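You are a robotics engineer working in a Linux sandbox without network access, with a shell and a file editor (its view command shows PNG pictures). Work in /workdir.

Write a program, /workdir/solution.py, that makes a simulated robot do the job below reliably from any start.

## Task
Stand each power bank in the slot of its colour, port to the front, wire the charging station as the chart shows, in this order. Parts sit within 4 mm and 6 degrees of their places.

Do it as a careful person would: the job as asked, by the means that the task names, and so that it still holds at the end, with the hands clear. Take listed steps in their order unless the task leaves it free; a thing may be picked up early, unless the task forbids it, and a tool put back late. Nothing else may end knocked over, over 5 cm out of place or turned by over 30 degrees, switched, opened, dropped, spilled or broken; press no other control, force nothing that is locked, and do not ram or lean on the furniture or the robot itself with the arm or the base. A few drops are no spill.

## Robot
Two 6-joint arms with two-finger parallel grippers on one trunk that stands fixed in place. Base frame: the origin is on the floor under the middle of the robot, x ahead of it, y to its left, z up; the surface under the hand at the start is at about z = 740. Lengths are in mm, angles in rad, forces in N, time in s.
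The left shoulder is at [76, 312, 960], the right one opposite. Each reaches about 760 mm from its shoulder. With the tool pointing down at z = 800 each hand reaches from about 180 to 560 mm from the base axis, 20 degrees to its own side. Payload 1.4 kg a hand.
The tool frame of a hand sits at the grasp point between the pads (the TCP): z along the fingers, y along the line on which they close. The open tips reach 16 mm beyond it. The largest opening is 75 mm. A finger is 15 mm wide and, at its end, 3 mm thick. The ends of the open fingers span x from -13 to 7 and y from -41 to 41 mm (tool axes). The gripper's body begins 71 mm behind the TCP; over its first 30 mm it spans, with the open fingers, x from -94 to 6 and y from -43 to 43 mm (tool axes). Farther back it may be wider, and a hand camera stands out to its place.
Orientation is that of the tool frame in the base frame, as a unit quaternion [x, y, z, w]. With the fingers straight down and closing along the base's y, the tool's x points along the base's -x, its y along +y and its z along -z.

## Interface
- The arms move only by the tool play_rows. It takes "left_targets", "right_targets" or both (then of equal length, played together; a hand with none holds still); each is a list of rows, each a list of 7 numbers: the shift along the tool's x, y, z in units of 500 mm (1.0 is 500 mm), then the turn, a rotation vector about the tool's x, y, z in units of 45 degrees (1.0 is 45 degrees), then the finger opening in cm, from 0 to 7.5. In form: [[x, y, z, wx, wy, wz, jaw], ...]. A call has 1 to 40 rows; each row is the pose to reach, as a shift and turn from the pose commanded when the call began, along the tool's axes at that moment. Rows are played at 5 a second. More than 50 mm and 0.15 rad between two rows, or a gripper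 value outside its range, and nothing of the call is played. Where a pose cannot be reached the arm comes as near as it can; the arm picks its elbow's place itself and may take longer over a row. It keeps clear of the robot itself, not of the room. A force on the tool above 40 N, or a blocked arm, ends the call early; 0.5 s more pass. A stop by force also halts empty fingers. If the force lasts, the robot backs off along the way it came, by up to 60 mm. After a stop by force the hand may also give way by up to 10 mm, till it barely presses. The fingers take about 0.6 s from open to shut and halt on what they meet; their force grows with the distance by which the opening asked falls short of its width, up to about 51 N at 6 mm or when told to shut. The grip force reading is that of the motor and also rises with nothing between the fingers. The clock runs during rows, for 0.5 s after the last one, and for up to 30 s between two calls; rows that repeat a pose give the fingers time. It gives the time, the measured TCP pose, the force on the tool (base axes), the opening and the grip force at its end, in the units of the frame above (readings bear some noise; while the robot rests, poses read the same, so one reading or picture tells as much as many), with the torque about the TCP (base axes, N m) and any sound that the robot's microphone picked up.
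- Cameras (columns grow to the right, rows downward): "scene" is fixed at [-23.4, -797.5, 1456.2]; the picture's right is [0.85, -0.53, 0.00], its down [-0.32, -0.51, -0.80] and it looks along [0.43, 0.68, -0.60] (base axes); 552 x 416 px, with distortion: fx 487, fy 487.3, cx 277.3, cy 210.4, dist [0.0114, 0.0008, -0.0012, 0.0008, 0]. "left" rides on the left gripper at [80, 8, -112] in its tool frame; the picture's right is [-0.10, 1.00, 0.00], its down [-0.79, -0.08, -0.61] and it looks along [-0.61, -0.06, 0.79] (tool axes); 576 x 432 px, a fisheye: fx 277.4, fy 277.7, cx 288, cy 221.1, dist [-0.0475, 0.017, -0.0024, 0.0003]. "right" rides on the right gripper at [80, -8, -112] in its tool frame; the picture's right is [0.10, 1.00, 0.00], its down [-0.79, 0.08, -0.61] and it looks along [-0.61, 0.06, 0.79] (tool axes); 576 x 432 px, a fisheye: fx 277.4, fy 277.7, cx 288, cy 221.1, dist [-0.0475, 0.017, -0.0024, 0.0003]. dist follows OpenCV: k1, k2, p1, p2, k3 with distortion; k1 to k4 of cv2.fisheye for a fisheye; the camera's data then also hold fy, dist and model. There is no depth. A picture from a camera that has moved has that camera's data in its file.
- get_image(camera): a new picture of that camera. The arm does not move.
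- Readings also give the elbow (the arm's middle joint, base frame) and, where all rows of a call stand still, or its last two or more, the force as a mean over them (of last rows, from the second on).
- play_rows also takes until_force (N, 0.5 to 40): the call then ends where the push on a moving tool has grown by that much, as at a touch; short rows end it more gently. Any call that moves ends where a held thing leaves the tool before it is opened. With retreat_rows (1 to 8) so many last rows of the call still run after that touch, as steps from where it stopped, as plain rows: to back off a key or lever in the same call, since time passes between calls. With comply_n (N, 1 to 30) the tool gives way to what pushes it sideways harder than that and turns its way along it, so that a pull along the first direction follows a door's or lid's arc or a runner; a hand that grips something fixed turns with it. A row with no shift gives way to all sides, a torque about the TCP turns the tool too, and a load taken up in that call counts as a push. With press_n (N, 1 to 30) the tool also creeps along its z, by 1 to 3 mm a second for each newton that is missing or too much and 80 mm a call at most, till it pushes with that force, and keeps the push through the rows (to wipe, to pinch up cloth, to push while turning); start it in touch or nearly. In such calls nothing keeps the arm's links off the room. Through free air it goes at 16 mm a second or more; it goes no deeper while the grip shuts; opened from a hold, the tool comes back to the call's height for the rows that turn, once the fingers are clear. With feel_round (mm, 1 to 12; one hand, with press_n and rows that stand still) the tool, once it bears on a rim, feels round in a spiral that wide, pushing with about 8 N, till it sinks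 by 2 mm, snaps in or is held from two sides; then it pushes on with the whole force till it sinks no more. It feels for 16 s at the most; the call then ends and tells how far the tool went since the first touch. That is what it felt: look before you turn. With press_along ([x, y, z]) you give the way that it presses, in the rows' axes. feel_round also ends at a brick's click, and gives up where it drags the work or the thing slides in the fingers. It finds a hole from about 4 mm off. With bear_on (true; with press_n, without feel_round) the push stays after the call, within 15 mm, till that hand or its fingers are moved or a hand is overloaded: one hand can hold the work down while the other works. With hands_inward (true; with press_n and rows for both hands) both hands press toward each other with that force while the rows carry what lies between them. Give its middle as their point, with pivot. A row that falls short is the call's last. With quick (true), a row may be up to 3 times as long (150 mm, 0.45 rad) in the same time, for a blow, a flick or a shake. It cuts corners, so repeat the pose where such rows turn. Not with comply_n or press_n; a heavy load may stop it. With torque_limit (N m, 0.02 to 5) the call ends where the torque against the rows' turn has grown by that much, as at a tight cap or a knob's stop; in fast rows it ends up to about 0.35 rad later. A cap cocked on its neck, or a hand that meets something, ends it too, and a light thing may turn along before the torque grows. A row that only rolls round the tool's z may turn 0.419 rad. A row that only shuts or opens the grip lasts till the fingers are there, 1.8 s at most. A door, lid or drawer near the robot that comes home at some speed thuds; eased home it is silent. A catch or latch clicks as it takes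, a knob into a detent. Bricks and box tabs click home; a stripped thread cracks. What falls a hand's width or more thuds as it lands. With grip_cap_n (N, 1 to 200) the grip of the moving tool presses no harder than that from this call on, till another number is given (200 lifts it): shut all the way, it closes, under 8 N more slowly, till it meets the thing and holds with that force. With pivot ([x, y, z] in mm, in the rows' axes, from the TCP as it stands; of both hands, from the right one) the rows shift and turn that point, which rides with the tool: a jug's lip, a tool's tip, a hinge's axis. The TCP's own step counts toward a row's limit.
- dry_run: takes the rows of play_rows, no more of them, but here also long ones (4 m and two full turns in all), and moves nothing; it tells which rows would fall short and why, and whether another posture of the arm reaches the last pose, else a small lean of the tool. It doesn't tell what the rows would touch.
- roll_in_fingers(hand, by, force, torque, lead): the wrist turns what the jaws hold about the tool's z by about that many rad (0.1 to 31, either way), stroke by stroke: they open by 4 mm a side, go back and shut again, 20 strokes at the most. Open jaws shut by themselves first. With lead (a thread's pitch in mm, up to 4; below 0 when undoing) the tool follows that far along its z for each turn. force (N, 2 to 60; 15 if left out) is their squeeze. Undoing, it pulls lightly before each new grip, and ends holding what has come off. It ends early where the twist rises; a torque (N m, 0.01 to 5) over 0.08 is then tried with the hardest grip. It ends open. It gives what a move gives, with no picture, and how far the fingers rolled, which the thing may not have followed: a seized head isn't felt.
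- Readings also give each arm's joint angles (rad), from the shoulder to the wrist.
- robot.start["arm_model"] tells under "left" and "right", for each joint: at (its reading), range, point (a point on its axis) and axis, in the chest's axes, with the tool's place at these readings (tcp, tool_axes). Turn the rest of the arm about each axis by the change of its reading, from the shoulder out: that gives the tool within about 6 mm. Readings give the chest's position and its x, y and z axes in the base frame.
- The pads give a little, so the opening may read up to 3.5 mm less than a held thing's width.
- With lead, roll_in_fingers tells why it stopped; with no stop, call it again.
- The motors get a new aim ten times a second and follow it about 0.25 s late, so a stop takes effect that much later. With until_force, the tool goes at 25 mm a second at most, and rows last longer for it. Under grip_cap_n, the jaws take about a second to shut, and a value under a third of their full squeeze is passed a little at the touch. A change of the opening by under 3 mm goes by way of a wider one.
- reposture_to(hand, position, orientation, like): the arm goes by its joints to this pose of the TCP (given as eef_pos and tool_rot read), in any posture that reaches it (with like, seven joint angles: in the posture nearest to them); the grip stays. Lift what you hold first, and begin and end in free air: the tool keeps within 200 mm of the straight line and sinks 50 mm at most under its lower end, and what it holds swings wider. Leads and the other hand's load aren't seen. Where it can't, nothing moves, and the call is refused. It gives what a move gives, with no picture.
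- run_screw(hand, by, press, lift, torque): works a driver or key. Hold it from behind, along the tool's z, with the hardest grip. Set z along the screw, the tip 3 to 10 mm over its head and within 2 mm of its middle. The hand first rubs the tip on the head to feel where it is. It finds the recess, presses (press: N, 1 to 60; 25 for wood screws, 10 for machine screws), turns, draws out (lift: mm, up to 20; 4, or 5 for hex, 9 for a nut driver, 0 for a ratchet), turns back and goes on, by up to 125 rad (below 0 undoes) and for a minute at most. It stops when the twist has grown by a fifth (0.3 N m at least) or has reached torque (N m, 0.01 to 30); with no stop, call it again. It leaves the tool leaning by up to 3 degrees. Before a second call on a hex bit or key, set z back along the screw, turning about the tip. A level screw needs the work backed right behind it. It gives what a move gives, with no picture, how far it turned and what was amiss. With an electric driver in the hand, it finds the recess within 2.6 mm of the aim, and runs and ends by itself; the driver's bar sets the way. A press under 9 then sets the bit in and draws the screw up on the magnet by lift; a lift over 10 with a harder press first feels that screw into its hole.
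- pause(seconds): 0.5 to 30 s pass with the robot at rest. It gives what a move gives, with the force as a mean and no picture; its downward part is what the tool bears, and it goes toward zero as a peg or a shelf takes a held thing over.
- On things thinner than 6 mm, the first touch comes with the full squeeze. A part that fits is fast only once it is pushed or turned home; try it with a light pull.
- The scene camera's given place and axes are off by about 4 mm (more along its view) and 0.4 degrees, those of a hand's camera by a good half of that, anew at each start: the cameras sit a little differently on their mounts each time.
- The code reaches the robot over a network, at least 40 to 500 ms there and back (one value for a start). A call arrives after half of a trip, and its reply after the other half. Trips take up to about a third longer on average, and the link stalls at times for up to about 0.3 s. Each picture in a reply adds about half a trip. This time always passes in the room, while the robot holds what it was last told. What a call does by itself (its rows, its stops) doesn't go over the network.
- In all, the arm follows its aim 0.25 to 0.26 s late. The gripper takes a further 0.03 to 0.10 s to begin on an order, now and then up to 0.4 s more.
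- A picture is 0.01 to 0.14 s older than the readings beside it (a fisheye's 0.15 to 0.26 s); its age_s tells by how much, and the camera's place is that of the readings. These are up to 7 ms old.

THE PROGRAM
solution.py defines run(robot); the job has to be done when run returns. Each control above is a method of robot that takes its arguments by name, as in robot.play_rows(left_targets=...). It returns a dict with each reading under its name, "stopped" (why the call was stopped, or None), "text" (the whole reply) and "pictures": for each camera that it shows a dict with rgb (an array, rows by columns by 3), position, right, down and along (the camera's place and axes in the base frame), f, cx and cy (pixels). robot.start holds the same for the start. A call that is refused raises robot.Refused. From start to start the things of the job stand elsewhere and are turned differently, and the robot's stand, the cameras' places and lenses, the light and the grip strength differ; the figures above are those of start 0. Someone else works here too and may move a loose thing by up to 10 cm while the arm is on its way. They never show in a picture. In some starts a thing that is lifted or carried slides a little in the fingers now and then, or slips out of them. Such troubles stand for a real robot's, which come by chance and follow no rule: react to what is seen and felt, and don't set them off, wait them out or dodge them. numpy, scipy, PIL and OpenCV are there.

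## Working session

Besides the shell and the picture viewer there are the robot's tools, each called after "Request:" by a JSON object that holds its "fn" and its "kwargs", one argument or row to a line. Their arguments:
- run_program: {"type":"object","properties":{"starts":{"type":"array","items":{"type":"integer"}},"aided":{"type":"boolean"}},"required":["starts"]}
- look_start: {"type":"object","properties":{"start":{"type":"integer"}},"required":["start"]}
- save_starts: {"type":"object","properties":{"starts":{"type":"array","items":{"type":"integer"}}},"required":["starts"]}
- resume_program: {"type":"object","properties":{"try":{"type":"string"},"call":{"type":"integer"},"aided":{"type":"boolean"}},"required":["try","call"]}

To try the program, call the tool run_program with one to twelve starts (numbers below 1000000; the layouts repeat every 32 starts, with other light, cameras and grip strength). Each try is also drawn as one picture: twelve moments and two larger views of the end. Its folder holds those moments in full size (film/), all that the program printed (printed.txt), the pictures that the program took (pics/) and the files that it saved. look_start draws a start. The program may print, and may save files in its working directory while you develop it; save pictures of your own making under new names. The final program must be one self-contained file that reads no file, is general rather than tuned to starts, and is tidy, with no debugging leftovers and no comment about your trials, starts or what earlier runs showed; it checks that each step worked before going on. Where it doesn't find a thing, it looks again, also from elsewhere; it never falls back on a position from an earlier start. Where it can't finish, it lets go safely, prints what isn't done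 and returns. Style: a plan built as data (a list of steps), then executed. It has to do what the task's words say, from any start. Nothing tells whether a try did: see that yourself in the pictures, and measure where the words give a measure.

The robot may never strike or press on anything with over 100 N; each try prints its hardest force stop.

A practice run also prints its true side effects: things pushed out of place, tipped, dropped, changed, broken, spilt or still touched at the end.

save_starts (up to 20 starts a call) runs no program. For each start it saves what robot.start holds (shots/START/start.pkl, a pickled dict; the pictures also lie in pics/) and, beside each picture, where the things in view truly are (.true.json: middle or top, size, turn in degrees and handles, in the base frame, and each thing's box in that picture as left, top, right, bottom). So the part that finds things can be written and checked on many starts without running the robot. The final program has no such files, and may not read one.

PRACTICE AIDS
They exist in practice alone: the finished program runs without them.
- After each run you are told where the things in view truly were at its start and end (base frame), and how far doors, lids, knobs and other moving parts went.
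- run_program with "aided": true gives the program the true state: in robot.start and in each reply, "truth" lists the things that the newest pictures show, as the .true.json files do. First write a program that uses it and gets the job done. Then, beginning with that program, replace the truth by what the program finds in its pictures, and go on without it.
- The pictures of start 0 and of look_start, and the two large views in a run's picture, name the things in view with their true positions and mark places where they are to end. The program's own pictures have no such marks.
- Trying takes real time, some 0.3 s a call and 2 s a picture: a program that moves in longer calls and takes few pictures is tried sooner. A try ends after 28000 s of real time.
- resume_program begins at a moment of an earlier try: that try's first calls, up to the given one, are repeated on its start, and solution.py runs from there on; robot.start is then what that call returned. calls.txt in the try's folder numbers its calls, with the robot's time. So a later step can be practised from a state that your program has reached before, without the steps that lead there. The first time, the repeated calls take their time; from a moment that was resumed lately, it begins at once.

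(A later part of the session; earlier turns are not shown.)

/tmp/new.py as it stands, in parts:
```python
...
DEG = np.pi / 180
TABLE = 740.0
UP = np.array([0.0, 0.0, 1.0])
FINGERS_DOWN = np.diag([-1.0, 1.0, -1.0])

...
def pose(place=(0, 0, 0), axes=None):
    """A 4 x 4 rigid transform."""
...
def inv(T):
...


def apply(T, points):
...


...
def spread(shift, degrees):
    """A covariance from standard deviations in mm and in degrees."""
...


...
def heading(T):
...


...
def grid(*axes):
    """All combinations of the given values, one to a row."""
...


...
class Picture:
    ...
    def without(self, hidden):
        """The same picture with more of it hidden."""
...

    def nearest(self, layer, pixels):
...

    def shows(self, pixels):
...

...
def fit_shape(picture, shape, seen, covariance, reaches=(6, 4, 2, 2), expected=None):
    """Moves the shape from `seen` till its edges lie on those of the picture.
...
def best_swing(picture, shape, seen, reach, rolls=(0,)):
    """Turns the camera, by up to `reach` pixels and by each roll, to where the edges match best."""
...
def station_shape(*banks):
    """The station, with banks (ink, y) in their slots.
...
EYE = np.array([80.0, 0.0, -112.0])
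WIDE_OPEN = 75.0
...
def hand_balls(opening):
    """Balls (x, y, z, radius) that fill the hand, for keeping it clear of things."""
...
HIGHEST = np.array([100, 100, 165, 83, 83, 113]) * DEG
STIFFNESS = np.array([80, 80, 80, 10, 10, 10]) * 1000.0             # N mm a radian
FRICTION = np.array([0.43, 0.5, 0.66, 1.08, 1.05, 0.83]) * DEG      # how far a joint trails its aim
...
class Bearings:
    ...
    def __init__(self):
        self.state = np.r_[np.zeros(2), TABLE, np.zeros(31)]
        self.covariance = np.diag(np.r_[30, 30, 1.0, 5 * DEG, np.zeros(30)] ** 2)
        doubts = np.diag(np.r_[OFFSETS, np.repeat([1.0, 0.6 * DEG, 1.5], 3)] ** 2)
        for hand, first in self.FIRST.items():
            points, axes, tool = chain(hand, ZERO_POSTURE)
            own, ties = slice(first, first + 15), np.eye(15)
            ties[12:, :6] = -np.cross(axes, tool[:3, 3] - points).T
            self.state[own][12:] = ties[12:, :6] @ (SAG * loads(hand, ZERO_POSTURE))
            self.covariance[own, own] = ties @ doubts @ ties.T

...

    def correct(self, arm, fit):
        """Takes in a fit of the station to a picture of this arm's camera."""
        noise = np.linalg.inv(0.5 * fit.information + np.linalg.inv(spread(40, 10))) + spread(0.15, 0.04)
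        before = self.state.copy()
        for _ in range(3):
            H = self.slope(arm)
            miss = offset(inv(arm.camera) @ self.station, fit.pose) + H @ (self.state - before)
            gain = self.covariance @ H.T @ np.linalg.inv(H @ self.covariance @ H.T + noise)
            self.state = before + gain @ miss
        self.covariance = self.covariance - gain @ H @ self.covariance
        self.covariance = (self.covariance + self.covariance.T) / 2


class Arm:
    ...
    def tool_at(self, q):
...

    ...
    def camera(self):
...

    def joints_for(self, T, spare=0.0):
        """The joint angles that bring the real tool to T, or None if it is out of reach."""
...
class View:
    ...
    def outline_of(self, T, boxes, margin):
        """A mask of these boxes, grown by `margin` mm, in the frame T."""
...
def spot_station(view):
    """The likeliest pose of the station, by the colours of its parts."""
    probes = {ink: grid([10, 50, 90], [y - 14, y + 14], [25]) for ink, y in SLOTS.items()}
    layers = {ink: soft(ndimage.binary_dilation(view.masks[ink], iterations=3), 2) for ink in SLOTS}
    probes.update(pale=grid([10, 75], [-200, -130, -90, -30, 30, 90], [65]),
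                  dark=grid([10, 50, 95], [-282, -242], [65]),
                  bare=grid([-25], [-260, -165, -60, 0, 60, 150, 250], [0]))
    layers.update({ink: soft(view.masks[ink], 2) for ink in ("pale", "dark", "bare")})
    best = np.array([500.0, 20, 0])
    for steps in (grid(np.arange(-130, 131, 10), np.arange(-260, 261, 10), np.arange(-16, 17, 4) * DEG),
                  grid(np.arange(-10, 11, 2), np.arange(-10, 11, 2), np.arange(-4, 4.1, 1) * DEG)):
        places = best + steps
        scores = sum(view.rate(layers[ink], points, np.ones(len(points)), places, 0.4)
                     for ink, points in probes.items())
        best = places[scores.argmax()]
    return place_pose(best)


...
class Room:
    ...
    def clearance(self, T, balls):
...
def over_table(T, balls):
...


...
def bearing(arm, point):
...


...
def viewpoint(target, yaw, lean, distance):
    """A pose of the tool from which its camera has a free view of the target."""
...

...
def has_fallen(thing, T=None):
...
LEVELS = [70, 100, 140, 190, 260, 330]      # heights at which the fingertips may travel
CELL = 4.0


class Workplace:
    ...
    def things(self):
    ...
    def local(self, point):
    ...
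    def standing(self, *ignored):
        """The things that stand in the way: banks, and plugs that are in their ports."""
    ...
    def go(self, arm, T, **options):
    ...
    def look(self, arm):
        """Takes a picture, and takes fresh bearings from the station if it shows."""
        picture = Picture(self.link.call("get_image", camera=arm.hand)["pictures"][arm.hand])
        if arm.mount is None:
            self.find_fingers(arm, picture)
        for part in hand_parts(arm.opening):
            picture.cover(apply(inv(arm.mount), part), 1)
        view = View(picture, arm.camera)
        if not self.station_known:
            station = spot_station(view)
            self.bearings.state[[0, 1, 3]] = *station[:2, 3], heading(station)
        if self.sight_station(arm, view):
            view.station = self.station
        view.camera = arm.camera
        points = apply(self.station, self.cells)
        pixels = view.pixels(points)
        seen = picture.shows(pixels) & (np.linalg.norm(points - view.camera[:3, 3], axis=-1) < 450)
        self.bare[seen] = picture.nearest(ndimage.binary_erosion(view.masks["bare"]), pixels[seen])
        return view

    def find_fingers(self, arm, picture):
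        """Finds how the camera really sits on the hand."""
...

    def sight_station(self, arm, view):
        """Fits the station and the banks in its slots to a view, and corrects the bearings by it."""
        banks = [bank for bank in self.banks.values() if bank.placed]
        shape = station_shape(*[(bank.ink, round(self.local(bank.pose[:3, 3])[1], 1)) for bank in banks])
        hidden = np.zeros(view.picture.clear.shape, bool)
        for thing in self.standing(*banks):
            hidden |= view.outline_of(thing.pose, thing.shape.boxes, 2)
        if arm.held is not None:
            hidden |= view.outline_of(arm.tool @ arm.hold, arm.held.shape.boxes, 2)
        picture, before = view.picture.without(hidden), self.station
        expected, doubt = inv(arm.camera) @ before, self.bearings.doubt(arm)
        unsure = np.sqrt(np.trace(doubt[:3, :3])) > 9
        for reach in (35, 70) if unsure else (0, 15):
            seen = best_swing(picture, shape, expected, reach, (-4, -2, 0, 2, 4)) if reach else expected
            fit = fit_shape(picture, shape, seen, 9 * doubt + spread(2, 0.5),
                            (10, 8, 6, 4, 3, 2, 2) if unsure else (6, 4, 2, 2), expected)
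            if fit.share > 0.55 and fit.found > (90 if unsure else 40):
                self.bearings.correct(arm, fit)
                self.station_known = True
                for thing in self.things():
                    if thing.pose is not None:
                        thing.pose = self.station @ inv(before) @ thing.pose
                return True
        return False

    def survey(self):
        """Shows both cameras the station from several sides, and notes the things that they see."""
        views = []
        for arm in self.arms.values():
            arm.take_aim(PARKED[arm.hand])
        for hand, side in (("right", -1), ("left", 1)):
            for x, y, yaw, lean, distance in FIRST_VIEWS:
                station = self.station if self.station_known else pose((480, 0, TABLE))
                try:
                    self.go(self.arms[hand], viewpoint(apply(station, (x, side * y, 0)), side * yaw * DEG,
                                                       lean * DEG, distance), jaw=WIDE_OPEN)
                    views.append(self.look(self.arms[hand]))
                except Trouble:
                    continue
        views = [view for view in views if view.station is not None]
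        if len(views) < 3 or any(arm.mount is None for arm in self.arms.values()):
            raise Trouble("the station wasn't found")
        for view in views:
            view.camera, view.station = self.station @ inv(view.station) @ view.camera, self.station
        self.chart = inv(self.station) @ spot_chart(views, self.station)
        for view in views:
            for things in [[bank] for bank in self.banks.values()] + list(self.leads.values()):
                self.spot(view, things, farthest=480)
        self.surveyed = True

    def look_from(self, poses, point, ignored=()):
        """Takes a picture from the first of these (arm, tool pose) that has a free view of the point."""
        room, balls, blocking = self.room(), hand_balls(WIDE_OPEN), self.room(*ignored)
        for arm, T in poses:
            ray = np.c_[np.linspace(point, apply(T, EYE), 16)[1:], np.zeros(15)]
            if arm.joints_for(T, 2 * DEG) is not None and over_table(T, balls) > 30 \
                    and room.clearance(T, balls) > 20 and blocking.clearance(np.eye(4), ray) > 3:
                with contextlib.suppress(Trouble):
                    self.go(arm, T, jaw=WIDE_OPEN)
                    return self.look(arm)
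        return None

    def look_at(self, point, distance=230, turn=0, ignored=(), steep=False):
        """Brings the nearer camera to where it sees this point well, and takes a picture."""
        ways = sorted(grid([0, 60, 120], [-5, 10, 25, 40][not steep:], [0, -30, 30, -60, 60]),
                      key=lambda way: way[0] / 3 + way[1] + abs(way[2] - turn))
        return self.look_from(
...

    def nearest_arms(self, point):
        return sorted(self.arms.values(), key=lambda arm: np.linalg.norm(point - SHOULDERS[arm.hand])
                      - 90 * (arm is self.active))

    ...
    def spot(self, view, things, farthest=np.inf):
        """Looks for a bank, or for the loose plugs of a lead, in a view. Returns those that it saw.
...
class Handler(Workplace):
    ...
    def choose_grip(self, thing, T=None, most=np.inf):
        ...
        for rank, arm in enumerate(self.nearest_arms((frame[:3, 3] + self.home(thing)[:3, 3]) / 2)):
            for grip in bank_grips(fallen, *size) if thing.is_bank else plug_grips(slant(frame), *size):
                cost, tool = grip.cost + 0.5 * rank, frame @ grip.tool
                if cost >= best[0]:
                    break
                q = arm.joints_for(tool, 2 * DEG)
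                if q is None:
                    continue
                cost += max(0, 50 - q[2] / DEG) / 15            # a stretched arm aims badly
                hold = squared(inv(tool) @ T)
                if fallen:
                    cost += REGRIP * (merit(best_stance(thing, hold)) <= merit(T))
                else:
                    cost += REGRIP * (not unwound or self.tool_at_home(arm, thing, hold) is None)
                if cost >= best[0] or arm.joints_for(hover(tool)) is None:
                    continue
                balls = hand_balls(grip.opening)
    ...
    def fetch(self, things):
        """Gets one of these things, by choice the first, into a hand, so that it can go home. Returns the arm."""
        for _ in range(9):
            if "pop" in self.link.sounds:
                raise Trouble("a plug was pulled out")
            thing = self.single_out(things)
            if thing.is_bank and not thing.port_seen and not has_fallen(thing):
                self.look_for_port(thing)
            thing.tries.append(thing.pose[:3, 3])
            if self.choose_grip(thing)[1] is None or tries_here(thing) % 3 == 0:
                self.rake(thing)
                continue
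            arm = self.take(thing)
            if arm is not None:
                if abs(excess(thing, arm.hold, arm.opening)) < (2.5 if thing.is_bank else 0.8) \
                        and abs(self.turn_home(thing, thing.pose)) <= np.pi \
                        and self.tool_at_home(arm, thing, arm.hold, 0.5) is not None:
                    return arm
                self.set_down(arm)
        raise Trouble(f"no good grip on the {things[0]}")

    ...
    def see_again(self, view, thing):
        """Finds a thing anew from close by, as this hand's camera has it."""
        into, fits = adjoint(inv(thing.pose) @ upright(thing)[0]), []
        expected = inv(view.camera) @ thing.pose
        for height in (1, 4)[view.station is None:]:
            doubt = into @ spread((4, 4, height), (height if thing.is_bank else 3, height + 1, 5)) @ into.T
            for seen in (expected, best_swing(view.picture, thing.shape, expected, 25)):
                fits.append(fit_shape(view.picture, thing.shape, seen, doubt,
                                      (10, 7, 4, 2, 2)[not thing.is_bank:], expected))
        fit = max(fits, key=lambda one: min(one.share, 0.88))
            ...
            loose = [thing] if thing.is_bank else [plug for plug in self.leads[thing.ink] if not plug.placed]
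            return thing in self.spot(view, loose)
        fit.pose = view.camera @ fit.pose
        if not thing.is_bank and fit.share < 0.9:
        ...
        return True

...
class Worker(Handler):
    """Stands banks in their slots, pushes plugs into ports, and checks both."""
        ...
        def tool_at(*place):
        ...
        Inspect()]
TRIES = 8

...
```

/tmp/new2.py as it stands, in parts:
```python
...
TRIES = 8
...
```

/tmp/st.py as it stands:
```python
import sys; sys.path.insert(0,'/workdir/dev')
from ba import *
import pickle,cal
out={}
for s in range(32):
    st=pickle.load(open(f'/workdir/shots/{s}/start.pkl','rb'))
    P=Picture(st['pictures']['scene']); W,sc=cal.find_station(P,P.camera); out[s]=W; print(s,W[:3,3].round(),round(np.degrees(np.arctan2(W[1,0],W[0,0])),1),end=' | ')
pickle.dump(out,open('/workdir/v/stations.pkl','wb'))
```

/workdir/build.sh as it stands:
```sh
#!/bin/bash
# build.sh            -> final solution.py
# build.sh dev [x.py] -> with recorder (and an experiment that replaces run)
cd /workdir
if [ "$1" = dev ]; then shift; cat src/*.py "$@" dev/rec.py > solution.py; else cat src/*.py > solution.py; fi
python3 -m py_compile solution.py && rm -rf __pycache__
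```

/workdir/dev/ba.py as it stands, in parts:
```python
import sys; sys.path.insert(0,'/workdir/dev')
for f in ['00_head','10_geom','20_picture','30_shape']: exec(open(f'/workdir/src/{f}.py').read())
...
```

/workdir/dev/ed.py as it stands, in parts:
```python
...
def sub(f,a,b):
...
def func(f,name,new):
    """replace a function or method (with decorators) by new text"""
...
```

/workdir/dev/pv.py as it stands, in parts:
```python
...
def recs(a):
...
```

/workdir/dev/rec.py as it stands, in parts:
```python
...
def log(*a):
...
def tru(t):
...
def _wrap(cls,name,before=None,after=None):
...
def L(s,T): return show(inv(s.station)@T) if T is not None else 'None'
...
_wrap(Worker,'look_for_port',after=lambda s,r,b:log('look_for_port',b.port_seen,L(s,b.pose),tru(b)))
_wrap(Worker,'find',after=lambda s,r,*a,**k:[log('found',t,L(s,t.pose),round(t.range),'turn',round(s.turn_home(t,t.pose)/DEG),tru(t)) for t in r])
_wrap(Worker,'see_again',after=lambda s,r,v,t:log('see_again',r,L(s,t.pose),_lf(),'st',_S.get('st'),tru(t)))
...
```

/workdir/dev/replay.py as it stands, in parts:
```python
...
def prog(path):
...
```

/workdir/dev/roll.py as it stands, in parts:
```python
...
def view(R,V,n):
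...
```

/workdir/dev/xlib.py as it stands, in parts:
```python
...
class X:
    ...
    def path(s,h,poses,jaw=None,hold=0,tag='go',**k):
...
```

```bash
cd /workdir; cat > /tmp/e3.py <<'EOF'
import sys; sys.path.insert(0,'/workdir/dev')
from ed import *
sub('50','''        self.state = np.r_[np.zeros(2), TABLE, np.zeros(31)]
        self.covariance = np.diag(np.r_[30, 30, 1.0, 5 * DEG, np.zeros(30)] ** 2)
''','''        self.state = np.r_[AHEAD, np.zeros(31)]
        self.covariance = np.diag(np.r_[100, 150, 1.0, 10 * DEG, np.zeros(30)] ** 2)
''')
sub('10','''TABLE = 740.0
''','''TABLE = 740.0
AHEAD = np.array([480.0, 0.0, TABLE])       # the middle of the table's part that both arms reach
''')
sub('80','''        if not self.station_known:
            station = spot_station(view)
            self.bearings.state[[0, 1, 3]] = *station[:2, 3], heading(station)
        if self.sight_station(arm, view):
            view.station = self.station
        view.camera = arm.camera
        points = apply(self.station, self.cells)
        pixels = view.pixels(points)
        seen = picture.shows(pixels) & (np.linalg.norm(points - view.camera[:3, 3], axis=-1) < 450)
        self.bare[seen] = picture.nearest(ndimage.binary_erosion(view.masks["bare"]), pixels[seen])
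        return view
''','''        if self.sight_station(arm, view):
            view.station = self.station
        view.camera = arm.camera
        if not self.bearings.is_unsure(arm):
            points = apply(self.station, self.cells)
            pixels = view.pixels(points)
            seen = picture.shows(pixels) & (np.linalg.norm(points - view.camera[:3, 3], axis=-1) < 450)
            self.bare[seen] = picture.nearest(ndimage.binary_erosion(view.masks["bare"]), pixels[seen])
        return view
''')
sub('50','''    def correct(self, arm, fit):
''','''    def is_unsure(self, arm):
        return np.sqrt(np.trace(self.doubt(arm)[:3, :3])) > 12

    def correct(self, arm, fit):
''')
func('80','sight_station','''
    def sight_station(self, arm, view):
        """Fits the station and the banks in its slots to a view, and corrects the bearings by it."""
        banks = [bank for bank in self.banks.values() if bank.placed]
        shape = station_shape(*[(bank.ink, round(self.local(bank.pose[:3, 3])[1], 1)) for bank in banks])
        hidden = np.zeros(view.picture.clear.shape, bool)
        for thing in self.standing(*banks):
            hidden |= view.outline_of(thing.pose, thing.shape.boxes, 2)
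        if arm.held is not None:
            hidden |= view.outline_of(arm.tool @ arm.hold, arm.held.shape.boxes, 2)
        fit, before = next(self.station_fits(arm, view, view.picture.without(hidden), shape), None), self.station
        if fit is None:
            return False
        self.bearings.correct(arm, fit)
        self.station_known = True
        for thing in self.things():
            if thing.pose is not None:
                thing.pose = self.station @ inv(before) @ thing.pose
        return True

    def station_fits(self, arm, view, picture, shape):
        """Good fits of the station: near where it's expected, or else anywhere, with the wrist some degrees off."""
        expected, doubt = inv(arm.camera) @ self.station, 9 * self.bearings.doubt(arm) + spread(2, 0.5)
        if not self.bearings.is_unsure(arm):
            for reach in (0, 15):
                seen = best_swing(picture, shape, expected, reach, ROLLS) if reach else expected
                fit = fit_shape(picture, shape, seen, doubt, (6, 4, 2, 2), expected)
                if fit.share > 0.55 and fit.found > 40:
                    yield fit
            return
        for pitch in (0, -4, 4, -8, 8, -12, 12):
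            view.camera = arm.tool_at(arm.joints + np.array([0, 0, 0, pitch, 0, 0]) * DEG) @ arm.mount
            seen = best_swing(picture, shape, inv(view.camera) @ spot_station(view), 25, ROLLS)
            fit = fit_shape(picture, shape, seen, spread(30, 6), (20, 16, 12, 9, 6, 4, 3, 2, 2))
            if fit.share > 0.65 and fit.found > 120:
                yield fit
''')
sub('80','''CELL = 4.0
''','''ROLLS = (-4, -2, 0, 2, 4)                   # degrees by which a camera may be rolled from its reckoning
CELL = 4.0
''')
sub('80','''                station = self.station if self.station_known else pose((480, 0, TABLE))
                try:
                    self.go(self.arms[hand], viewpoint(apply(station, (x, side * y, 0)), side * yaw * DEG,
                                                       lean * DEG, distance), jaw=WIDE_OPEN)
''','''                try:
                    self.go(self.arms[hand], viewpoint(apply(self.station, (x, side * y, 0)), side * yaw * DEG,
                                                       lean * DEG, distance), jaw=WIDE_OPEN)
''')
sub('60',"best = np.array([500.0, 20, 0])","best = np.r_[AHEAD[:2], 0]")
sub('60',"grid(np.arange(-130, 131, 10), np.arange(-260, 261, 10)","grid(np.arange(-140, 151, 10), np.arange(-260, 281, 10)")
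EOF
python3 /tmp/e3.py; cat src/*.py > /tmp/new.py; sed -n 1,85p src/60_sight.py; cd dev; python3 sv.py /tmp/new.py 2>&1
```

```text
# ---------------------------------------------------------------- finding things in a picture

PLAIN_PORT = 0.22
FARTHEST = 1100.0               # nothing of the job lies farther from the robot
TABLE_COLOUR = np.array([200.0, 190, 150])
LEAST_INK = {"red": 0.15, "green": 0.08, "blue": 0.1, "yellow": 0.17}


def corners(box):
    """Points on the edges of a box."""
    return grid(*np.linspace(box[0], box[1], 3).T)


class View:
    """A picture, where its camera stood, and the colours in it, judged against the table's."""

    def __init__(self, picture, camera):
        self.picture, self.camera = picture, camera
        self.station = None                 # the station's pose, if it shows
        spots = self.pixels(grid(np.arange(260, 700, 15), np.arange(-560, 600, 15), [TABLE]))
        spots = spots[picture.shows(spots)]
        samples = picture.nearest(picture.rgb, spots) if len(spots) > 20 else TABLE_COLOUR[None]
        warmth = (samples[:, 0] - samples[:, 2]) / (samples.sum(1) + 30)
        usual = (warmth > np.percentile(warmth, 30)) | (len(samples) == 1)
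        table = np.median(samples[usual], 0)
        inks = ink_maps(cv2.GaussianBlur(picture.rgb, (0, 0), 0.7) * (TABLE_COLOUR / np.maximum(table, 10)))
        light = ink_maps(TABLE_COLOUR)[4] - inks[..., 4]
        self.strengths = {ink: inks[..., INKS.index(ink)] / least for ink, least in LEAST_INK.items()}
        self.masks = {ink: strength > 1 for ink, strength in self.strengths.items()}
        coloured = np.any(list(self.masks.values()), 0)
        self.masks["dark"] = (light < -0.2) & ~coloured
        self.masks["pale"] = (inks[..., 5] > -0.03) & (light > -0.1) & ~coloured
        self.masks["bare"] = (np.abs(inks[..., 5] + 0.088) < 0.045) & (light > -0.2) & ~coloured

    def pixels(self, points):
        return self.picture.project(apply(inv(self.camera), points))

    def on_level(self, pixels, height):
        """Where the rays through these pixels meet the level so high above the table."""
        rays = self.picture.rays(pixels) @ self.camera[:3, :3].T
        lengths = (TABLE + height - self.camera[2, 3]) / np.minimum(rays[:, 2], -1e-3)
        return self.camera[:3, 3] + rays * lengths[:, None]

    def outline_of(self, T, boxes, margin):
        """A mask of these boxes, grown by `margin` mm, in the frame T."""
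        mask = np.zeros(self.picture.clear.shape, np.uint8)
        for box in boxes:
            points = apply(inv(self.camera) @ T, corners(box + [[-margin], [margin]]))
            points = points[points[:, 2] > 1]
            if len(points) > 2:
                hull = cv2.convexHull(np.round(self.picture.project(points)).astype(np.int32))
                cv2.fillConvexPoly(mask, hull, 1)
        return mask > 0

    def off_table(self, station):
        """A mask of all that lies beyond the table's top."""
        rows, columns = np.mgrid[:self.picture.size[1]:4, :self.picture.size[0]:4]
        places = apply(inv(station), self.on_level(np.c_[columns.ravel(), rows.ravel()] + 1.5, 0))[:, :2]
        outside = ((places < TABLE_TOP[0] + (-5, 8)) | (places > TABLE_TOP[1] - 8)).any(1)
        return cv2.resize(outside.reshape(rows.shape).astype(np.uint8), self.picture.clear.shape[::-1],
                          interpolation=cv2.INTER_NEAREST) > 0

    def rate(self, layer, probes, weights, places, unknown):
        """For each place (x, y, heading) on the table, the weighted sum of a layer at the probes."""
        cos, sin = np.cos(places[:, 2:]), np.sin(places[:, 2:])
        x, y, z = probes.T
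        pixels = self.pixels(np.stack([places[:, :1] + cos * x - sin * y, places[:, 1:2] + sin * x + cos * y,
                                       0 * cos + z + TABLE], -1))
        return np.where(self.picture.shows(pixels), self.picture.nearest(layer, pixels), unknown) @ weights

    def fit(self, shape, T, covariance, reaches=(6, 4, 2, 2)):
        """Fits a shape that lies near the pose T; the fit's pose is in the base frame."""
        fit = fit_shape(self.picture, shape, inv(self.camera) @ T, covariance, reaches)
        fit.pose = self.camera @ fit.pose
        return fit


def soft(mask, blur):
    return cv2.GaussianBlur(mask.astype(np.float32), (0, 0), blur)


def place_pose(place, height=0.0):
    return pose((place[0], place[1], TABLE + height), rz(place[2]))


   020_36  +0.91/613(1) +0.77/295(1) +0.80/463(1) +0.88/685(1) +0.87/409(1) +0.80/589(1) [511.  -40.2 740.1] -0.2 R [-1.3 -1.6  1.4] L [ 2.9 -1.5  1.3] 1
   020_37  +0.92/618(1) +0.69/180(1) +0.79/456(1) +0.88/675(1) +0.89/413(1) +0.85/628(1) [461.2 -39.9 740.3] -0.0 R [ 0.7 -0.9  0.4] L [-4.4 -1.  -2.3] 1
   020_39  +0.90/578(1) +0.63/146(1) +0.69/384(1) +0.90/685(1) +0.88/408(1) +0.85/643(1) [512.  -90.8 739.8] -0.2 R [ 3.9 -1.8 -0.8] L [ 1.9 -0.2  0.3] 1
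   020_51  +0.93/521(5) +0.77/318(1) +0.83/501(1) +0.90/691(1) +0.88/405(1) +0.82/607(1) [512.2 -39.7 740.5] 0.1 R [9.4 2.  1.6] L [ 1.8  0.5 -2.9] 2
   020_55  +0.90/597(1) +0.68/212(1) +0.72/418(1) +0.89/670(1) +0.86/392(1) +0.84/640(1) [510.7 -91.3 740. ] -0.2 R [-1.3 -0.4  4.2] L [-3.5 -1.3  1.3] 1
   020_60  +0.91/582(1) +0.58/117(1) +0.76/437(1) +0.88/663(2) +0.83/385(1) +0.82/579(1) [461.2   9.4 740.2] -0.0 R [-2.2 -0.9 -0.4] L [ 0.1  0.6 -0.4] 1
    021_1  +0.89/578(2) +0.73/126(1) +0.73/251(1) +0.91/691(1) +0.87/401(1) +0.82/584(1) [460.9  59.6 740.3] 0.1 R [-3.6  0.7 -1.4] L [ 0.6  0.9 -0.1] 1
   021_10  +0.89/584(1) +0.72/188(1) +0.80/457(1) +0.89/692(1) +0.82/384(1) +0.77/577(1) [461.3  59.9 740.3] -0.1 R [-1.4 -2.2  0.8] L [-0.8 -1.3 -2. ] 1
    021_3  +0.92/583(1) +0.70/179(1) +0.79/469(1) +0.91/691(1) +0.87/407(1) +0.86/636(1) [462.1   9.6 740.2] 0.2 R [2.4 0.3 2.7] L [-0.7  2.3 -2.6] 1
    021_5  +0.91/611(1) +0.69/175(1) +0.80/433(1) +0.88/674(1) +0.88/412(1) +0.86/625(1) [461.3 -39.9 740.4] -0.0 R [ 0.7 -0.9  0.6] L [-4.4 -1.  -2. ] 1
    021_6  +0.87/586(1) +0.75/303(1) +0.76/441(1) +0.86/668(1) +0.79/379(1) +0.79/557(1) [510.6 -40.5 740.1] -0.1 R [-2.6 -0.1  2. ] L [ 0.9 -0.5 -3.2] 1
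    021_9  +0.89/556(1) +0.66/176(1) +0.73/402(1) +0.86/651(1) +0.83/383(1) +0.78/590(1) [461.2  10.1 740.2] 0.1 R [ 1.7 -1.2  2.9] L [-2.  -0.9 -0.5] 1
   022_36  +0.91/614(1) +0.76/294(1) +0.81/469(1) +0.88/688(1) +0.88/410(1) +0.81/592(1) [511.  -40.3 740.1] -0.2 R [-1.3 -1.6  1.3] L [ 2.8 -1.6  1.2] 1
   022_37  +0.91/615(1) +0.69/181(1) +0.78/443(1) +0.88/675(1) +0.89/413(1) +0.84/623(1) [461.3 -40.  740.4] -0.0 R [ 0.6 -0.9  0.4] L [-4.4 -1.  -2.3] 1
    022_4  +0.90/610(1) +0.70/202(1) +0.77/441(1) +0.88/673(1) +0.91/436(1) +0.84/619(1) [511.1 -40.7 740.1] -0.2 R [-1.3 -1.5  1.4] L [ 2.9 -1.4  1.1] 1
   022_51  +0.93/492(5) +0.78/321(1) +0.81/494(1) +0.90/700(1) +0.89/405(1) +0.83/592(1) [512.1 -39.8 740.5] 0.1 R [9.6 2.1 1.7] L [ 1.8  0.5 -2.9] 2
   022_55  +0.89/590(1) +0.76/351(1) +0.71/422(1) +0.87/657(1) +0.88/409(1) +0.84/638(1) [510.6 -91.2 740. ] -0.3 R [-1.1 -0.8  4. ] L [-3.5 -1.4  1.2] 1
   022_60  +0.91/583(1) +0.57/115(1) +0.76/435(1) +0.88/665(1) +0.83/387(1) +0.82/574(1) [461.    9.5 740.3] -0.1 R [-2.2 -0.9 -0.4] L [ 0.2  0.6 -0.5] 1
   023_19  +0.92/485(3) +0.76/296(1) +0.80/488(1) +0.90/690(1) +0.90/415(1) +0.85/614(1) [512.5 -39.4 740.5] -0.0 R [9.4 2.  1.5] L [ 1.7  0.6 -2.8] 1
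   023_37  +0.92/619(1) +0.69/164(1) +0.78/446(1) +0.88/674(1) +0.89/410(1) +0.83/617(1) [461.3 -39.9 740.4] -0.0 R [ 0.6 -0.9  0.4] L [-4.4 -1.1 -2.4] 1
    023_4  +0.91/615(1) +0.69/167(1) +0.77/444(1) +0.88/675(1) +0.90/421(1) +0.86/629(1) [510.9 -40.7 740.1] -0.2 R [-1.2 -1.5  1.5] L [ 2.8 -1.4  1.2] 1
   023_51  +0.93/516(5) +0.78/318(1) +0.81/494(1) +0.89/686(1) +0.90/410(1) +0.82/606(1) [512.5 -39.6 740.5] 0.0 R [9.4 2.  1.6] L [ 1.7  0.5 -3. ] 2
   023_55  +0.89/592(1) +0.70/203(1) +0.72/414(1) +0.88/667(1) +0.87/403(1) +0.84/643(1) [510.6 -91.2 740. ] -0.2 R [-1.2 -0.4  4.1] L [-3.5 -1.4  1.4] 1
    023_7  +0.92/624(1) +0.65/145(1) +0.78/437(1) +0.91/690(1) +0.87/404(1) +0.85/627(1) [511.5 -90.9 740. ] -0.2 R [ 3.7 -1.9 -0.7] L [ 1.8 -0.3  0.4] 1
   024_19  +0.82/462(3) +0.69/273(1) +0.71/409(1) +0.72/529(1) -0.51/238(2) +0.64/446(1) [511.5 -39.9 740.4] -0.1 R [9.5 2.1 1.3] L [ 1.8  0.2 -2.9] 1
  025_111  +0.91/610(1) +0.69/160(1) +0.80/462(1) +0.89/676(1) +0.89/412(1) +0.85/647(1) [461.8 -40.3 740.2] -0.2 R [ 1.3 -1.7 -1.5] L [ 2.7 -0.8  0.2] 1
  025_140  +0.91/611(1) +0.72/183(1) +0.82/480(1) +0.91/699(1) +0.91/423(1) +0.85/635(1) [461.  -40.7 740.5] -0.1 R [ 1.8  0.2 -0.1] L [ 1.9 -2.7  1.1] 1
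  025_171  +0.87/551(1) +0.63/145(1) +0.76/390(1) +0.88/663(1) +0.81/373(1) +0.84/623(1) [460.9  60.2 740.2] -0.0 R [ 0.7  0.2 -4.5] L [ 0.9 -1.6  1.2] 1
  025_206  +0.91/587(1) +0.57/119(1) +0.73/370(1) +0.88/681(1) +0.88/408(1) +0.83/624(1) [461.1   9.5 740.1] 0.1 R [-1.3  1.1 -0.5] L [ 1.   1.7 -1. ] 1
  025_241  +0.88/565(1) +0.78/187(1) +0.82/471(1) +0.89/676(1) +0.86/397(1) +0.82/581(1) [460.7  60.1 740.3] -0.1 R [-0.9  0.8  2.2] L [ 2.8 -0.5  0.6] 1
  025_274  +0.91/590(1) +0.70/167(1) +0.80/466(1) +0.91/703(1) +0.90/419(1) +0.86/651(1) [511.4  10.3 740.1] -0.1 R [ 1.4 -1.5  0.9] L [-0.9 -1.   0.7] 1
  025_308  +0.87/541(1) +0.69/164(1) +0.78/435(1) +0.85/662(1) +0.88/409(1) +0.81/601(1) [460.7 109.8 740.1] -0.2 R [0.1 0.7 1.1] L [ 3.1 -0.7  0.1] 1
  025_341  +0.87/537(1) +0.68/163(1) +0.80/469(1) +0.89/688(1) +0.88/411(1) +0.84/626(1) [460.7 110.4 740.5] 0.1 R [0.3 1.1 1.8] L [-1.3  0.8  0.3] 1
  025_374  +0.92/630(1) +0.80/155(1) +0.80/462(1) +0.89/685(1) +0.89/418(1) +0.84/620(1) [461.2 -91.2 740.2] -0.1 R [-1.2  0.5 -0. ] L [ 1.4  1.8 -3.5] 1
  025_408  +0.90/600(1) +0.71/264(1) +0.77/457(1) +0.89/684(1) +0.87/411(1) +0.86/628(1) [512.4 -40.2 740.3] -0.1 R [-1.7 -1.2  0.9] L [ 3.6  2.2 -2.8] 1
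  025_441  +0.90/610(1) +0.73/301(1) +0.79/492(1) +0.89/699(1) +0.87/398(1) +0.79/592(1) [511.1 -41.4 739.8] -0.1 R [-2.1  0.5  3.7] L [ 1.8 -0.8 -3.3] 1
  025_474  +0.89/604(2) +0.73/175(1) +0.75/428(1) +0.90/716(1) +0.90/428(1) +0.82/577(1) [460.4 -40.6 740.3] -0.3 R [-4.6 -0.1  0.1] L [ 0.  -1.1 -2. ] 1
   026_64  +0.91/615(1) +0.68/171(1) +0.72/418(1) +0.90/699(1) +0.89/414(1) +0.81/582(1) [460.7 -40.3 740.1] -0.1 R [1.5 0.1 0.6] L [ 0.6 -1.6 -2.9] 1
   026_66  +0.90/562(2) +0.63/106(1) +0.80/477(1) +0.90/704(1) +0.90/423(1) +0.85/644(1) [460.7 109.1 740.5] -0.0 R [-3.6  2.1  1.7] L [ 2.5  0.4 -0.3] 1
   026_67  +0.92/578(1) +0.76/192(1) +0.79/455(1) +0.90/694(1) +0.90/416(1) +0.86/650(1) [461.8   9.5 740.3] 0.2 R [2.4 0.3 2.9] L [-0.9  2.3 -2.5] 1
   026_72  +0.92/639(1) +0.83/170(1) +0.80/463(1) +0.91/710(1) +0.89/420(1) +0.85/631(1) [461.3 -90.6 740.4] -0.2 R [ 0.1 -0.4 -1.3] L [ 1.9 -0.5 -0.9] 1
   026_77  +0.86/554(1) +0.62/148(1) +0.73/429(1) +0.90/687(1) +0.88/406(1) +0.86/650(1) [511.2  59.8 740. ] 0.0 R [ 0.  -1.7 -2.5] L [-2.4  1.7 -3.9] 1
   026_80  +0.87/540(2) +0.71/144(1) +0.82/462(1) +0.88/659(1) +0.88/415(1) +0.86/634(1) [511.1 110.3 740.3] 0.0 R [-1.8 -1.3 -2.5] L [ 1.4 -0.5  5.7] 1
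   026_87  +0.91/611(1) +0.81/358(1) +0.77/443(1) +0.89/684(1) +0.88/401(1) +0.83/618(1) [510.5 -90.8 740.3] -0.3 R [-1.3 -0.5  4.2] L [-3.6 -1.4  1.4] 1
   026_91  +0.87/564(1) +0.68/162(1) +0.79/440(1) +0.91/698(1) +0.86/397(1) +0.81/577(1) [461.6  59.8 740.1] -0.3 R [ 1.4 -1.2 -1.6] L [ 3.8 -2.6  1.5] 1
   026_92  +0.92/584(1) +0.57/122(1) +0.78/453(1) +0.89/681(1) +0.90/422(1) +0.84/625(1) [461.3   9.2 740.2] -0.1 R [-2.1 -0.8 -0.6] L [ 0.3  0.6 -0.7] 1
   026_93  +0.90/612(1) +0.72/298(1) +0.82/507(1) +0.89/680(1) +0.87/412(1) +0.79/591(1) [510.5 -40.7 739.9] 0.1 R [ 0.   0.3 -4.9] L [ 0.2  0.2 -4.6] 1
   026_94  +0.91/590(1) +0.71/174(1) +0.78/446(1) +0.88/678(1) +0.86/389(1) +0.81/601(1) [511.2   9.2 740. ] -0.0 R [-0.6 -0.9  2.8] L [-1.8  0.8  1.3] 1
   026_95  +0.90/575(1) +0.68/143(1) +0.78/379(1) +0.88/686(1) +0.88/416(1) +0.83/573(1) [460.4   9.3 740.2] 0.1 R [-1.1  1.3  0.4] L [ 0.3 -0.3  0.4] 1
 028_1003  +0.88/562(1) +0.58/ 91(1) +0.67/195(1) +0.90/677(1) +0.82/375(1) +0.84/605(1) [460.7  59.6 740.1] -0.1 R [ 0.9  0.3 -4.4] L [ 0.6 -1.5  1.3] 1
 028_1011  +0.92/481(5) +0.74/294(1) +0.75/461(1) +0.91/699(1) +0.89/406(1) +0.84/627(1) [512.4 -39.9 740.4] -0.1 R [9.4 2.  1.5] L [ 1.7  0.5 -2.7] 2
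```

```bash
cd /workdir; cat > /tmp/e4.py <<'EOF'
import sys; sys.path.insert(0,'/workdir/dev')
from ed import *
func('80','station_fits','''
    def station_fits(self, arm, view, picture, shape):
        """Good fits of the station: near where it's expected, or else anywhere, with the wrist some degrees off."""
        expected, doubt = inv(arm.camera) @ self.station, 9 * self.bearings.doubt(arm) + spread(2, 0.5)
        unsure = self.bearings.is_unsure(arm)
        for reach in (0, 15) if self.station_known else ():
            seen = best_swing(picture, shape, expected, reach, ROLLS) if reach else expected
            fit = fit_shape(picture, shape, seen, doubt, (6, 4, 2, 2), expected)
            if fit.share > (0.8 if unsure else 0.55) and fit.found > 40:
                yield fit
        for pitch in (0, -4, 4, -8, 8, -12, 12) if unsure else ():
            view.camera = arm.tool_at(arm.joints + np.array([0, 0, 0, pitch, 0, 0]) * DEG) @ arm.mount
            seen = best_swing(picture, shape, inv(view.camera) @ spot_station(view), 25, ROLLS)
            fit = fit_shape(picture, shape, seen, spread(30, 6), (20, 16, 12, 9, 6, 4, 3, 2, 2))
            if fit.share > 0.65 and fit.found > 120:
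                yield fit
''')
func('80','look_from','''
    def look_from(self, poses, point, ignored=()):
        """Takes a picture from the first of these (arm, tool pose) that has a free view of the point.

        Poses that need a stretched arm come last.
        """
        room, balls, blocking = self.room(), hand_balls(WIDE_OPEN), self.room(*ignored)
        poses = [(arm, T, q) for arm, T in poses if (q := arm.joints_for(T, 2 * DEG)) is not None]
        for arm, T, _ in sorted(poses, key=lambda one: one[2][2] < STRETCHED):
            ray = np.c_[np.linspace(point, apply(T, EYE), 16)[1:], np.zeros(15)]
            if over_table(T, balls) > 30 and room.clearance(T, balls) > 20 and blocking.clearance(np.eye(4), ray) > 3:
                with contextlib.suppress(Trouble):
                    self.go(arm, T, jaw=WIDE_OPEN)
                    return self.look(arm)
        return None
''')
sub('50','''STIFFNESS =''','''STRETCHED = 48 * DEG            # with less at the elbow an arm aims badly and misreads forces
STIFFNESS =''')
sub('85',"cost += max(0, 50 - q[2] / DEG) / 15            # a stretched arm aims badly","cost += max(0, STRETCHED - q[2]) / (8 * DEG)")
sub('80','''    def nearest_arms(self, point):''','''    def look_at_side(self, bank):
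        """Looks at a broad side of a bank, to tell by its lettering which way up it is."""
        middle = bank.pose[:3, 3]
        view = self.look_from(
            ((arm, viewpoint(middle, heading(bank.pose) + (side + yaw) * DEG, lean * DEG, 240))
             for yaw, lean, side in grid([0, -25, 25], [28, 38], [90, -90]) for arm in self.nearest_arms(middle)),
            middle, [bank])
        if view is not None:
            self.spot(view, [bank])

    def nearest_arms(self, point):''')
sub('85','''            if thing.is_bank and not thing.port_seen''','''            if thing.is_bank and thing in self.last_places and not has_fallen(thing):
                self.look_at_side(thing)
            if thing.is_bank and not thing.port_seen''')
sub('85','''            return thing in self.spot(view, loose)
''','''            thing.range = np.inf
            return thing in self.spot(view, loose, farthest=330)
''')
sub('99',"TRIES = 8","TRIES = 12")
sub('dev/rec.py',"_wrap(Worker,'find',","_wrap(Worker,'look_at_side',after=lambda s,r,b:log('look_at_side',L(s,b.pose),tru(b)))\n_wrap(Worker,'find',")
EOF
python3 /tmp/e4.py; cat src/*.py > /tmp/new.py; awk 'length>120' src/*.py; cd dev; python3 sv.py /tmp/new.py 28_1011 28_1003 26_66 21_1 25_474 20_60 26_80 2>&1; python3 --version; cat st.py
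```

```text
  28_1011  +0.92/481(5) +0.74/294(1) +0.75/461(1) +0.91/698(2) +0.89/407(1) +0.84/627(1) [512.4 -39.9 740.4] -0.1 R [9.4 2.  1.5] L [ 1.7  0.5 -2.7] 2
  28_1003  +0.88/562(1) +0.58/ 91(1) +0.67/195(1) +0.90/679(1) +0.81/375(1) +0.83/603(1) [460.7  59.6 740.1] -0.1 R [ 0.9  0.3 -4.4] L [ 0.6 -1.5  1.3] 1
    26_66  +0.90/562(2) +0.63/106(1) +0.80/477(1) +0.90/705(1) +0.90/423(1) +0.85/642(1) [460.7 109.1 740.5] -0.0 R [-3.6  2.1  1.7] L [ 2.5  0.4 -0.3] 1
     21_1  +0.89/578(2) +0.73/126(1) +0.73/251(1) +0.91/691(1) +0.87/401(1) +0.82/584(1) [460.9  59.6 740.3] 0.1 R [-3.6  0.7 -1.4] L [ 0.6  0.9 -0.1] 1
   25_474  +0.89/604(2) +0.73/175(1) +0.75/428(1) +0.90/717(1) +0.90/427(1) +0.83/577(1) [460.4 -40.6 740.3] -0.3 R [-4.6 -0.1  0.1] L [ 0.  -1.1 -2. ] 1
    20_60  +0.91/582(1) +0.58/117(1) +0.76/437(1) +0.88/665(1) +0.83/383(1) +0.83/580(1) [461.1   9.4 740.2] -0.0 R [-2.2 -0.9 -0.4] L [ 0.1  0.6 -0.4] 1
    26_80  +0.87/540(2) +0.71/144(1) +0.82/462(1) +0.88/661(2) +0.88/415(1) +0.86/634(1) [511.1 110.4 740.3] 0.0 R [-1.8 -1.3 -2.5] L [ 1.4 -0.5  5.7] 1
Python 3.13.15
import sys,glob,re
# per lead: first plug, lay?, where the second was first found, regrips
for d in sorted(sum([glob.glob(f'/workdir/runs/{int(r):03d}_start*') for r in sys.argv[1:]],[])):
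    try: L=open(d+'/log.txt').read().split('\n')
    except: continue
    segs=[];cur=None
    for l in L:
        if '===' in l:
            cur=dict(head=l.split('===')[1].strip(),lines=[]); segs.append(cur)
        elif cur: cur['lines'].append(l)
    by={}
    for s in segs:
        if s['head'].startswith('connect'): by.setdefault(s['head'].split()[1],[]).append(s)
    for ink,ss in by.items():
        first=[];second=[];done=0;kind=''
        for s in ss:
            for l in s['lines']:
                (first if not done else second).append(l)
                if 'AFTER True' in l: done+=1
        def cnt(ls): return ''.join('R' if ' rest ' in l else 'K' if ' rake ' in l else 'L' if ' lay ' in l else 'T' if 'TROUBLE' in l else 'N' if 'NO GRIP' in l else '.' if 'TOUCH' in l else '' for l in ls)
        k=[l for l in first if 'TOUCH' in l]; k=k[-1].split('TOUCH')[1].split('[')[0].strip() if k else ''
        f=[l for l in second if ' found ' in l]
        f=re.sub(r'\s+',' ',f[0].split('plug')[1].split('|')[0]).replace('p0.0 ','').replace('p-0.0 ','').replace('r-0.0','').replace('r0.0','') if f else ''
        f=re.sub(r'\.\d','',f)
        o=[l.split('shut')[1].strip() for l in second if ' shut ' in l]
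        print(f"{d.split('/')[-1].replace('_start',' '):7s} {ink:6s} {k:17s} {cnt(first):8s} | {f:40s} {cnt(second)[:16]:16s} {' '.join(o[:4])}")
```

```bash
cd /workdir; cat > /tmp/t.py <<'EOF'
import sys; sys.path.insert(0,'/workdir/dev')
from replay import *
m=prog('/tmp/new.py'); globals().update({k:v for k,v in m.__dict__.items() if not k.startswith('__')})
np.set_printoptions(precision=0,suppress=True,linewidth=200)
R=recs('28_1003'); w=Worker(type('r',(),{'start':R[0][2]})())
def first(point,distance,steep):
    ways=sorted(grid([0,60,120],[-5,10,25,40][not steep:],[0,-30,30,-60,60]),key=lambda way:way[0]/3+way[1]+abs(way[2]))
    L=[(arm.hand[0],way,arm.joints_for(viewpoint(point,bearing(arm,point)/2+way[2]*DEG,way[1]*DEG,distance+way[0]),2*DEG)) for arm in w.nearest_arms(point) for way in ways]
    L=[x for x in L if x[2] is not None]; a=L[0] if L else None; b=next((x for x in L if x[2][2]>STRETCHED),None)
    f=lambda x:'-' if x is None else f'{x[0]}{x[1]} e{x[2][2]/DEG:.0f}'
    return f(a)+' -> '+f(b)
for y in (-350,-200,-100,0,100,200,350): print('gap',y,first(np.array([484,y,772.]),200,True))
for x in (450,550,650,720,780):
    for y in (0,300,550): print(x,y,first(np.array([x,y,745.]),230,False))
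EOF
python3 /tmp/t.py
```

```text
gap -350 r[ 0. 10.  0.] e79 -> r[ 0. 10.  0.] e79
gap -200 r[ 0. 10.  0.] e76 -> r[ 0. 10.  0.] e76
gap -100 r[ 0. 10.  0.] e60 -> r[ 0. 10.  0.] e60
gap 0 l[ 0. 25.  0.] e76 -> l[ 0. 25.  0.] e76
gap 100 l[ 0. 10.  0.] e60 -> l[ 0. 10.  0.] e60
gap 200 l[ 0. 10.  0.] e76 -> l[ 0. 10.  0.] e76
gap 350 l[ 0. 10.  0.] e79 -> l[ 0. 10.  0.] e79
450 0 l[ 0. 10.  0.] e55 -> l[ 0. 10.  0.] e55
450 300 l[ 0. 10.  0.] e97 -> l[ 0. 10.  0.] e97
450 550 l[ 0. 10.  0.] e70 -> l[ 0. 10.  0.] e70
550 0 l[ 0. 25.  0.] e60 -> l[ 0. 25.  0.] e60
550 300 l[ 0. 10.  0.] e56 -> l[ 0. 10.  0.] e56
550 550 l[ 0. 25.  0.] e72 -> l[ 0. 25.  0.] e72
650 0 l[ 0. 40.  0.] e61 -> l[ 0. 40.  0.] e61
650 300 l[ 0. 25.  0.] e53 -> l[ 0. 25.  0.] e53
650 550 l[ 0. 40.  0.] e72 -> l[ 0. 40.  0.] e72
720 0 l[60. 40.  0.] e49 -> l[60. 40.  0.] e49
720 300 l[ 0. 40.  0.] e65 -> l[ 0. 40.  0.] e65
720 550 l[60. 40.  0.] e62 -> l[60. 40.  0.] e62
780 0 l[120.  40.   0.] e37 -> -
780 300 l[60. 40.  0.] e57 -> l[60. 40.  0.] e57
780 550 l[120.  40.   0.] e53 -> l[120.  40.   0.] e53
```

```bash
cd /workdir; ./build.sh dev; mkdir -p v/src029; cp src/* v/src029/
```

```text
(no output)
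```

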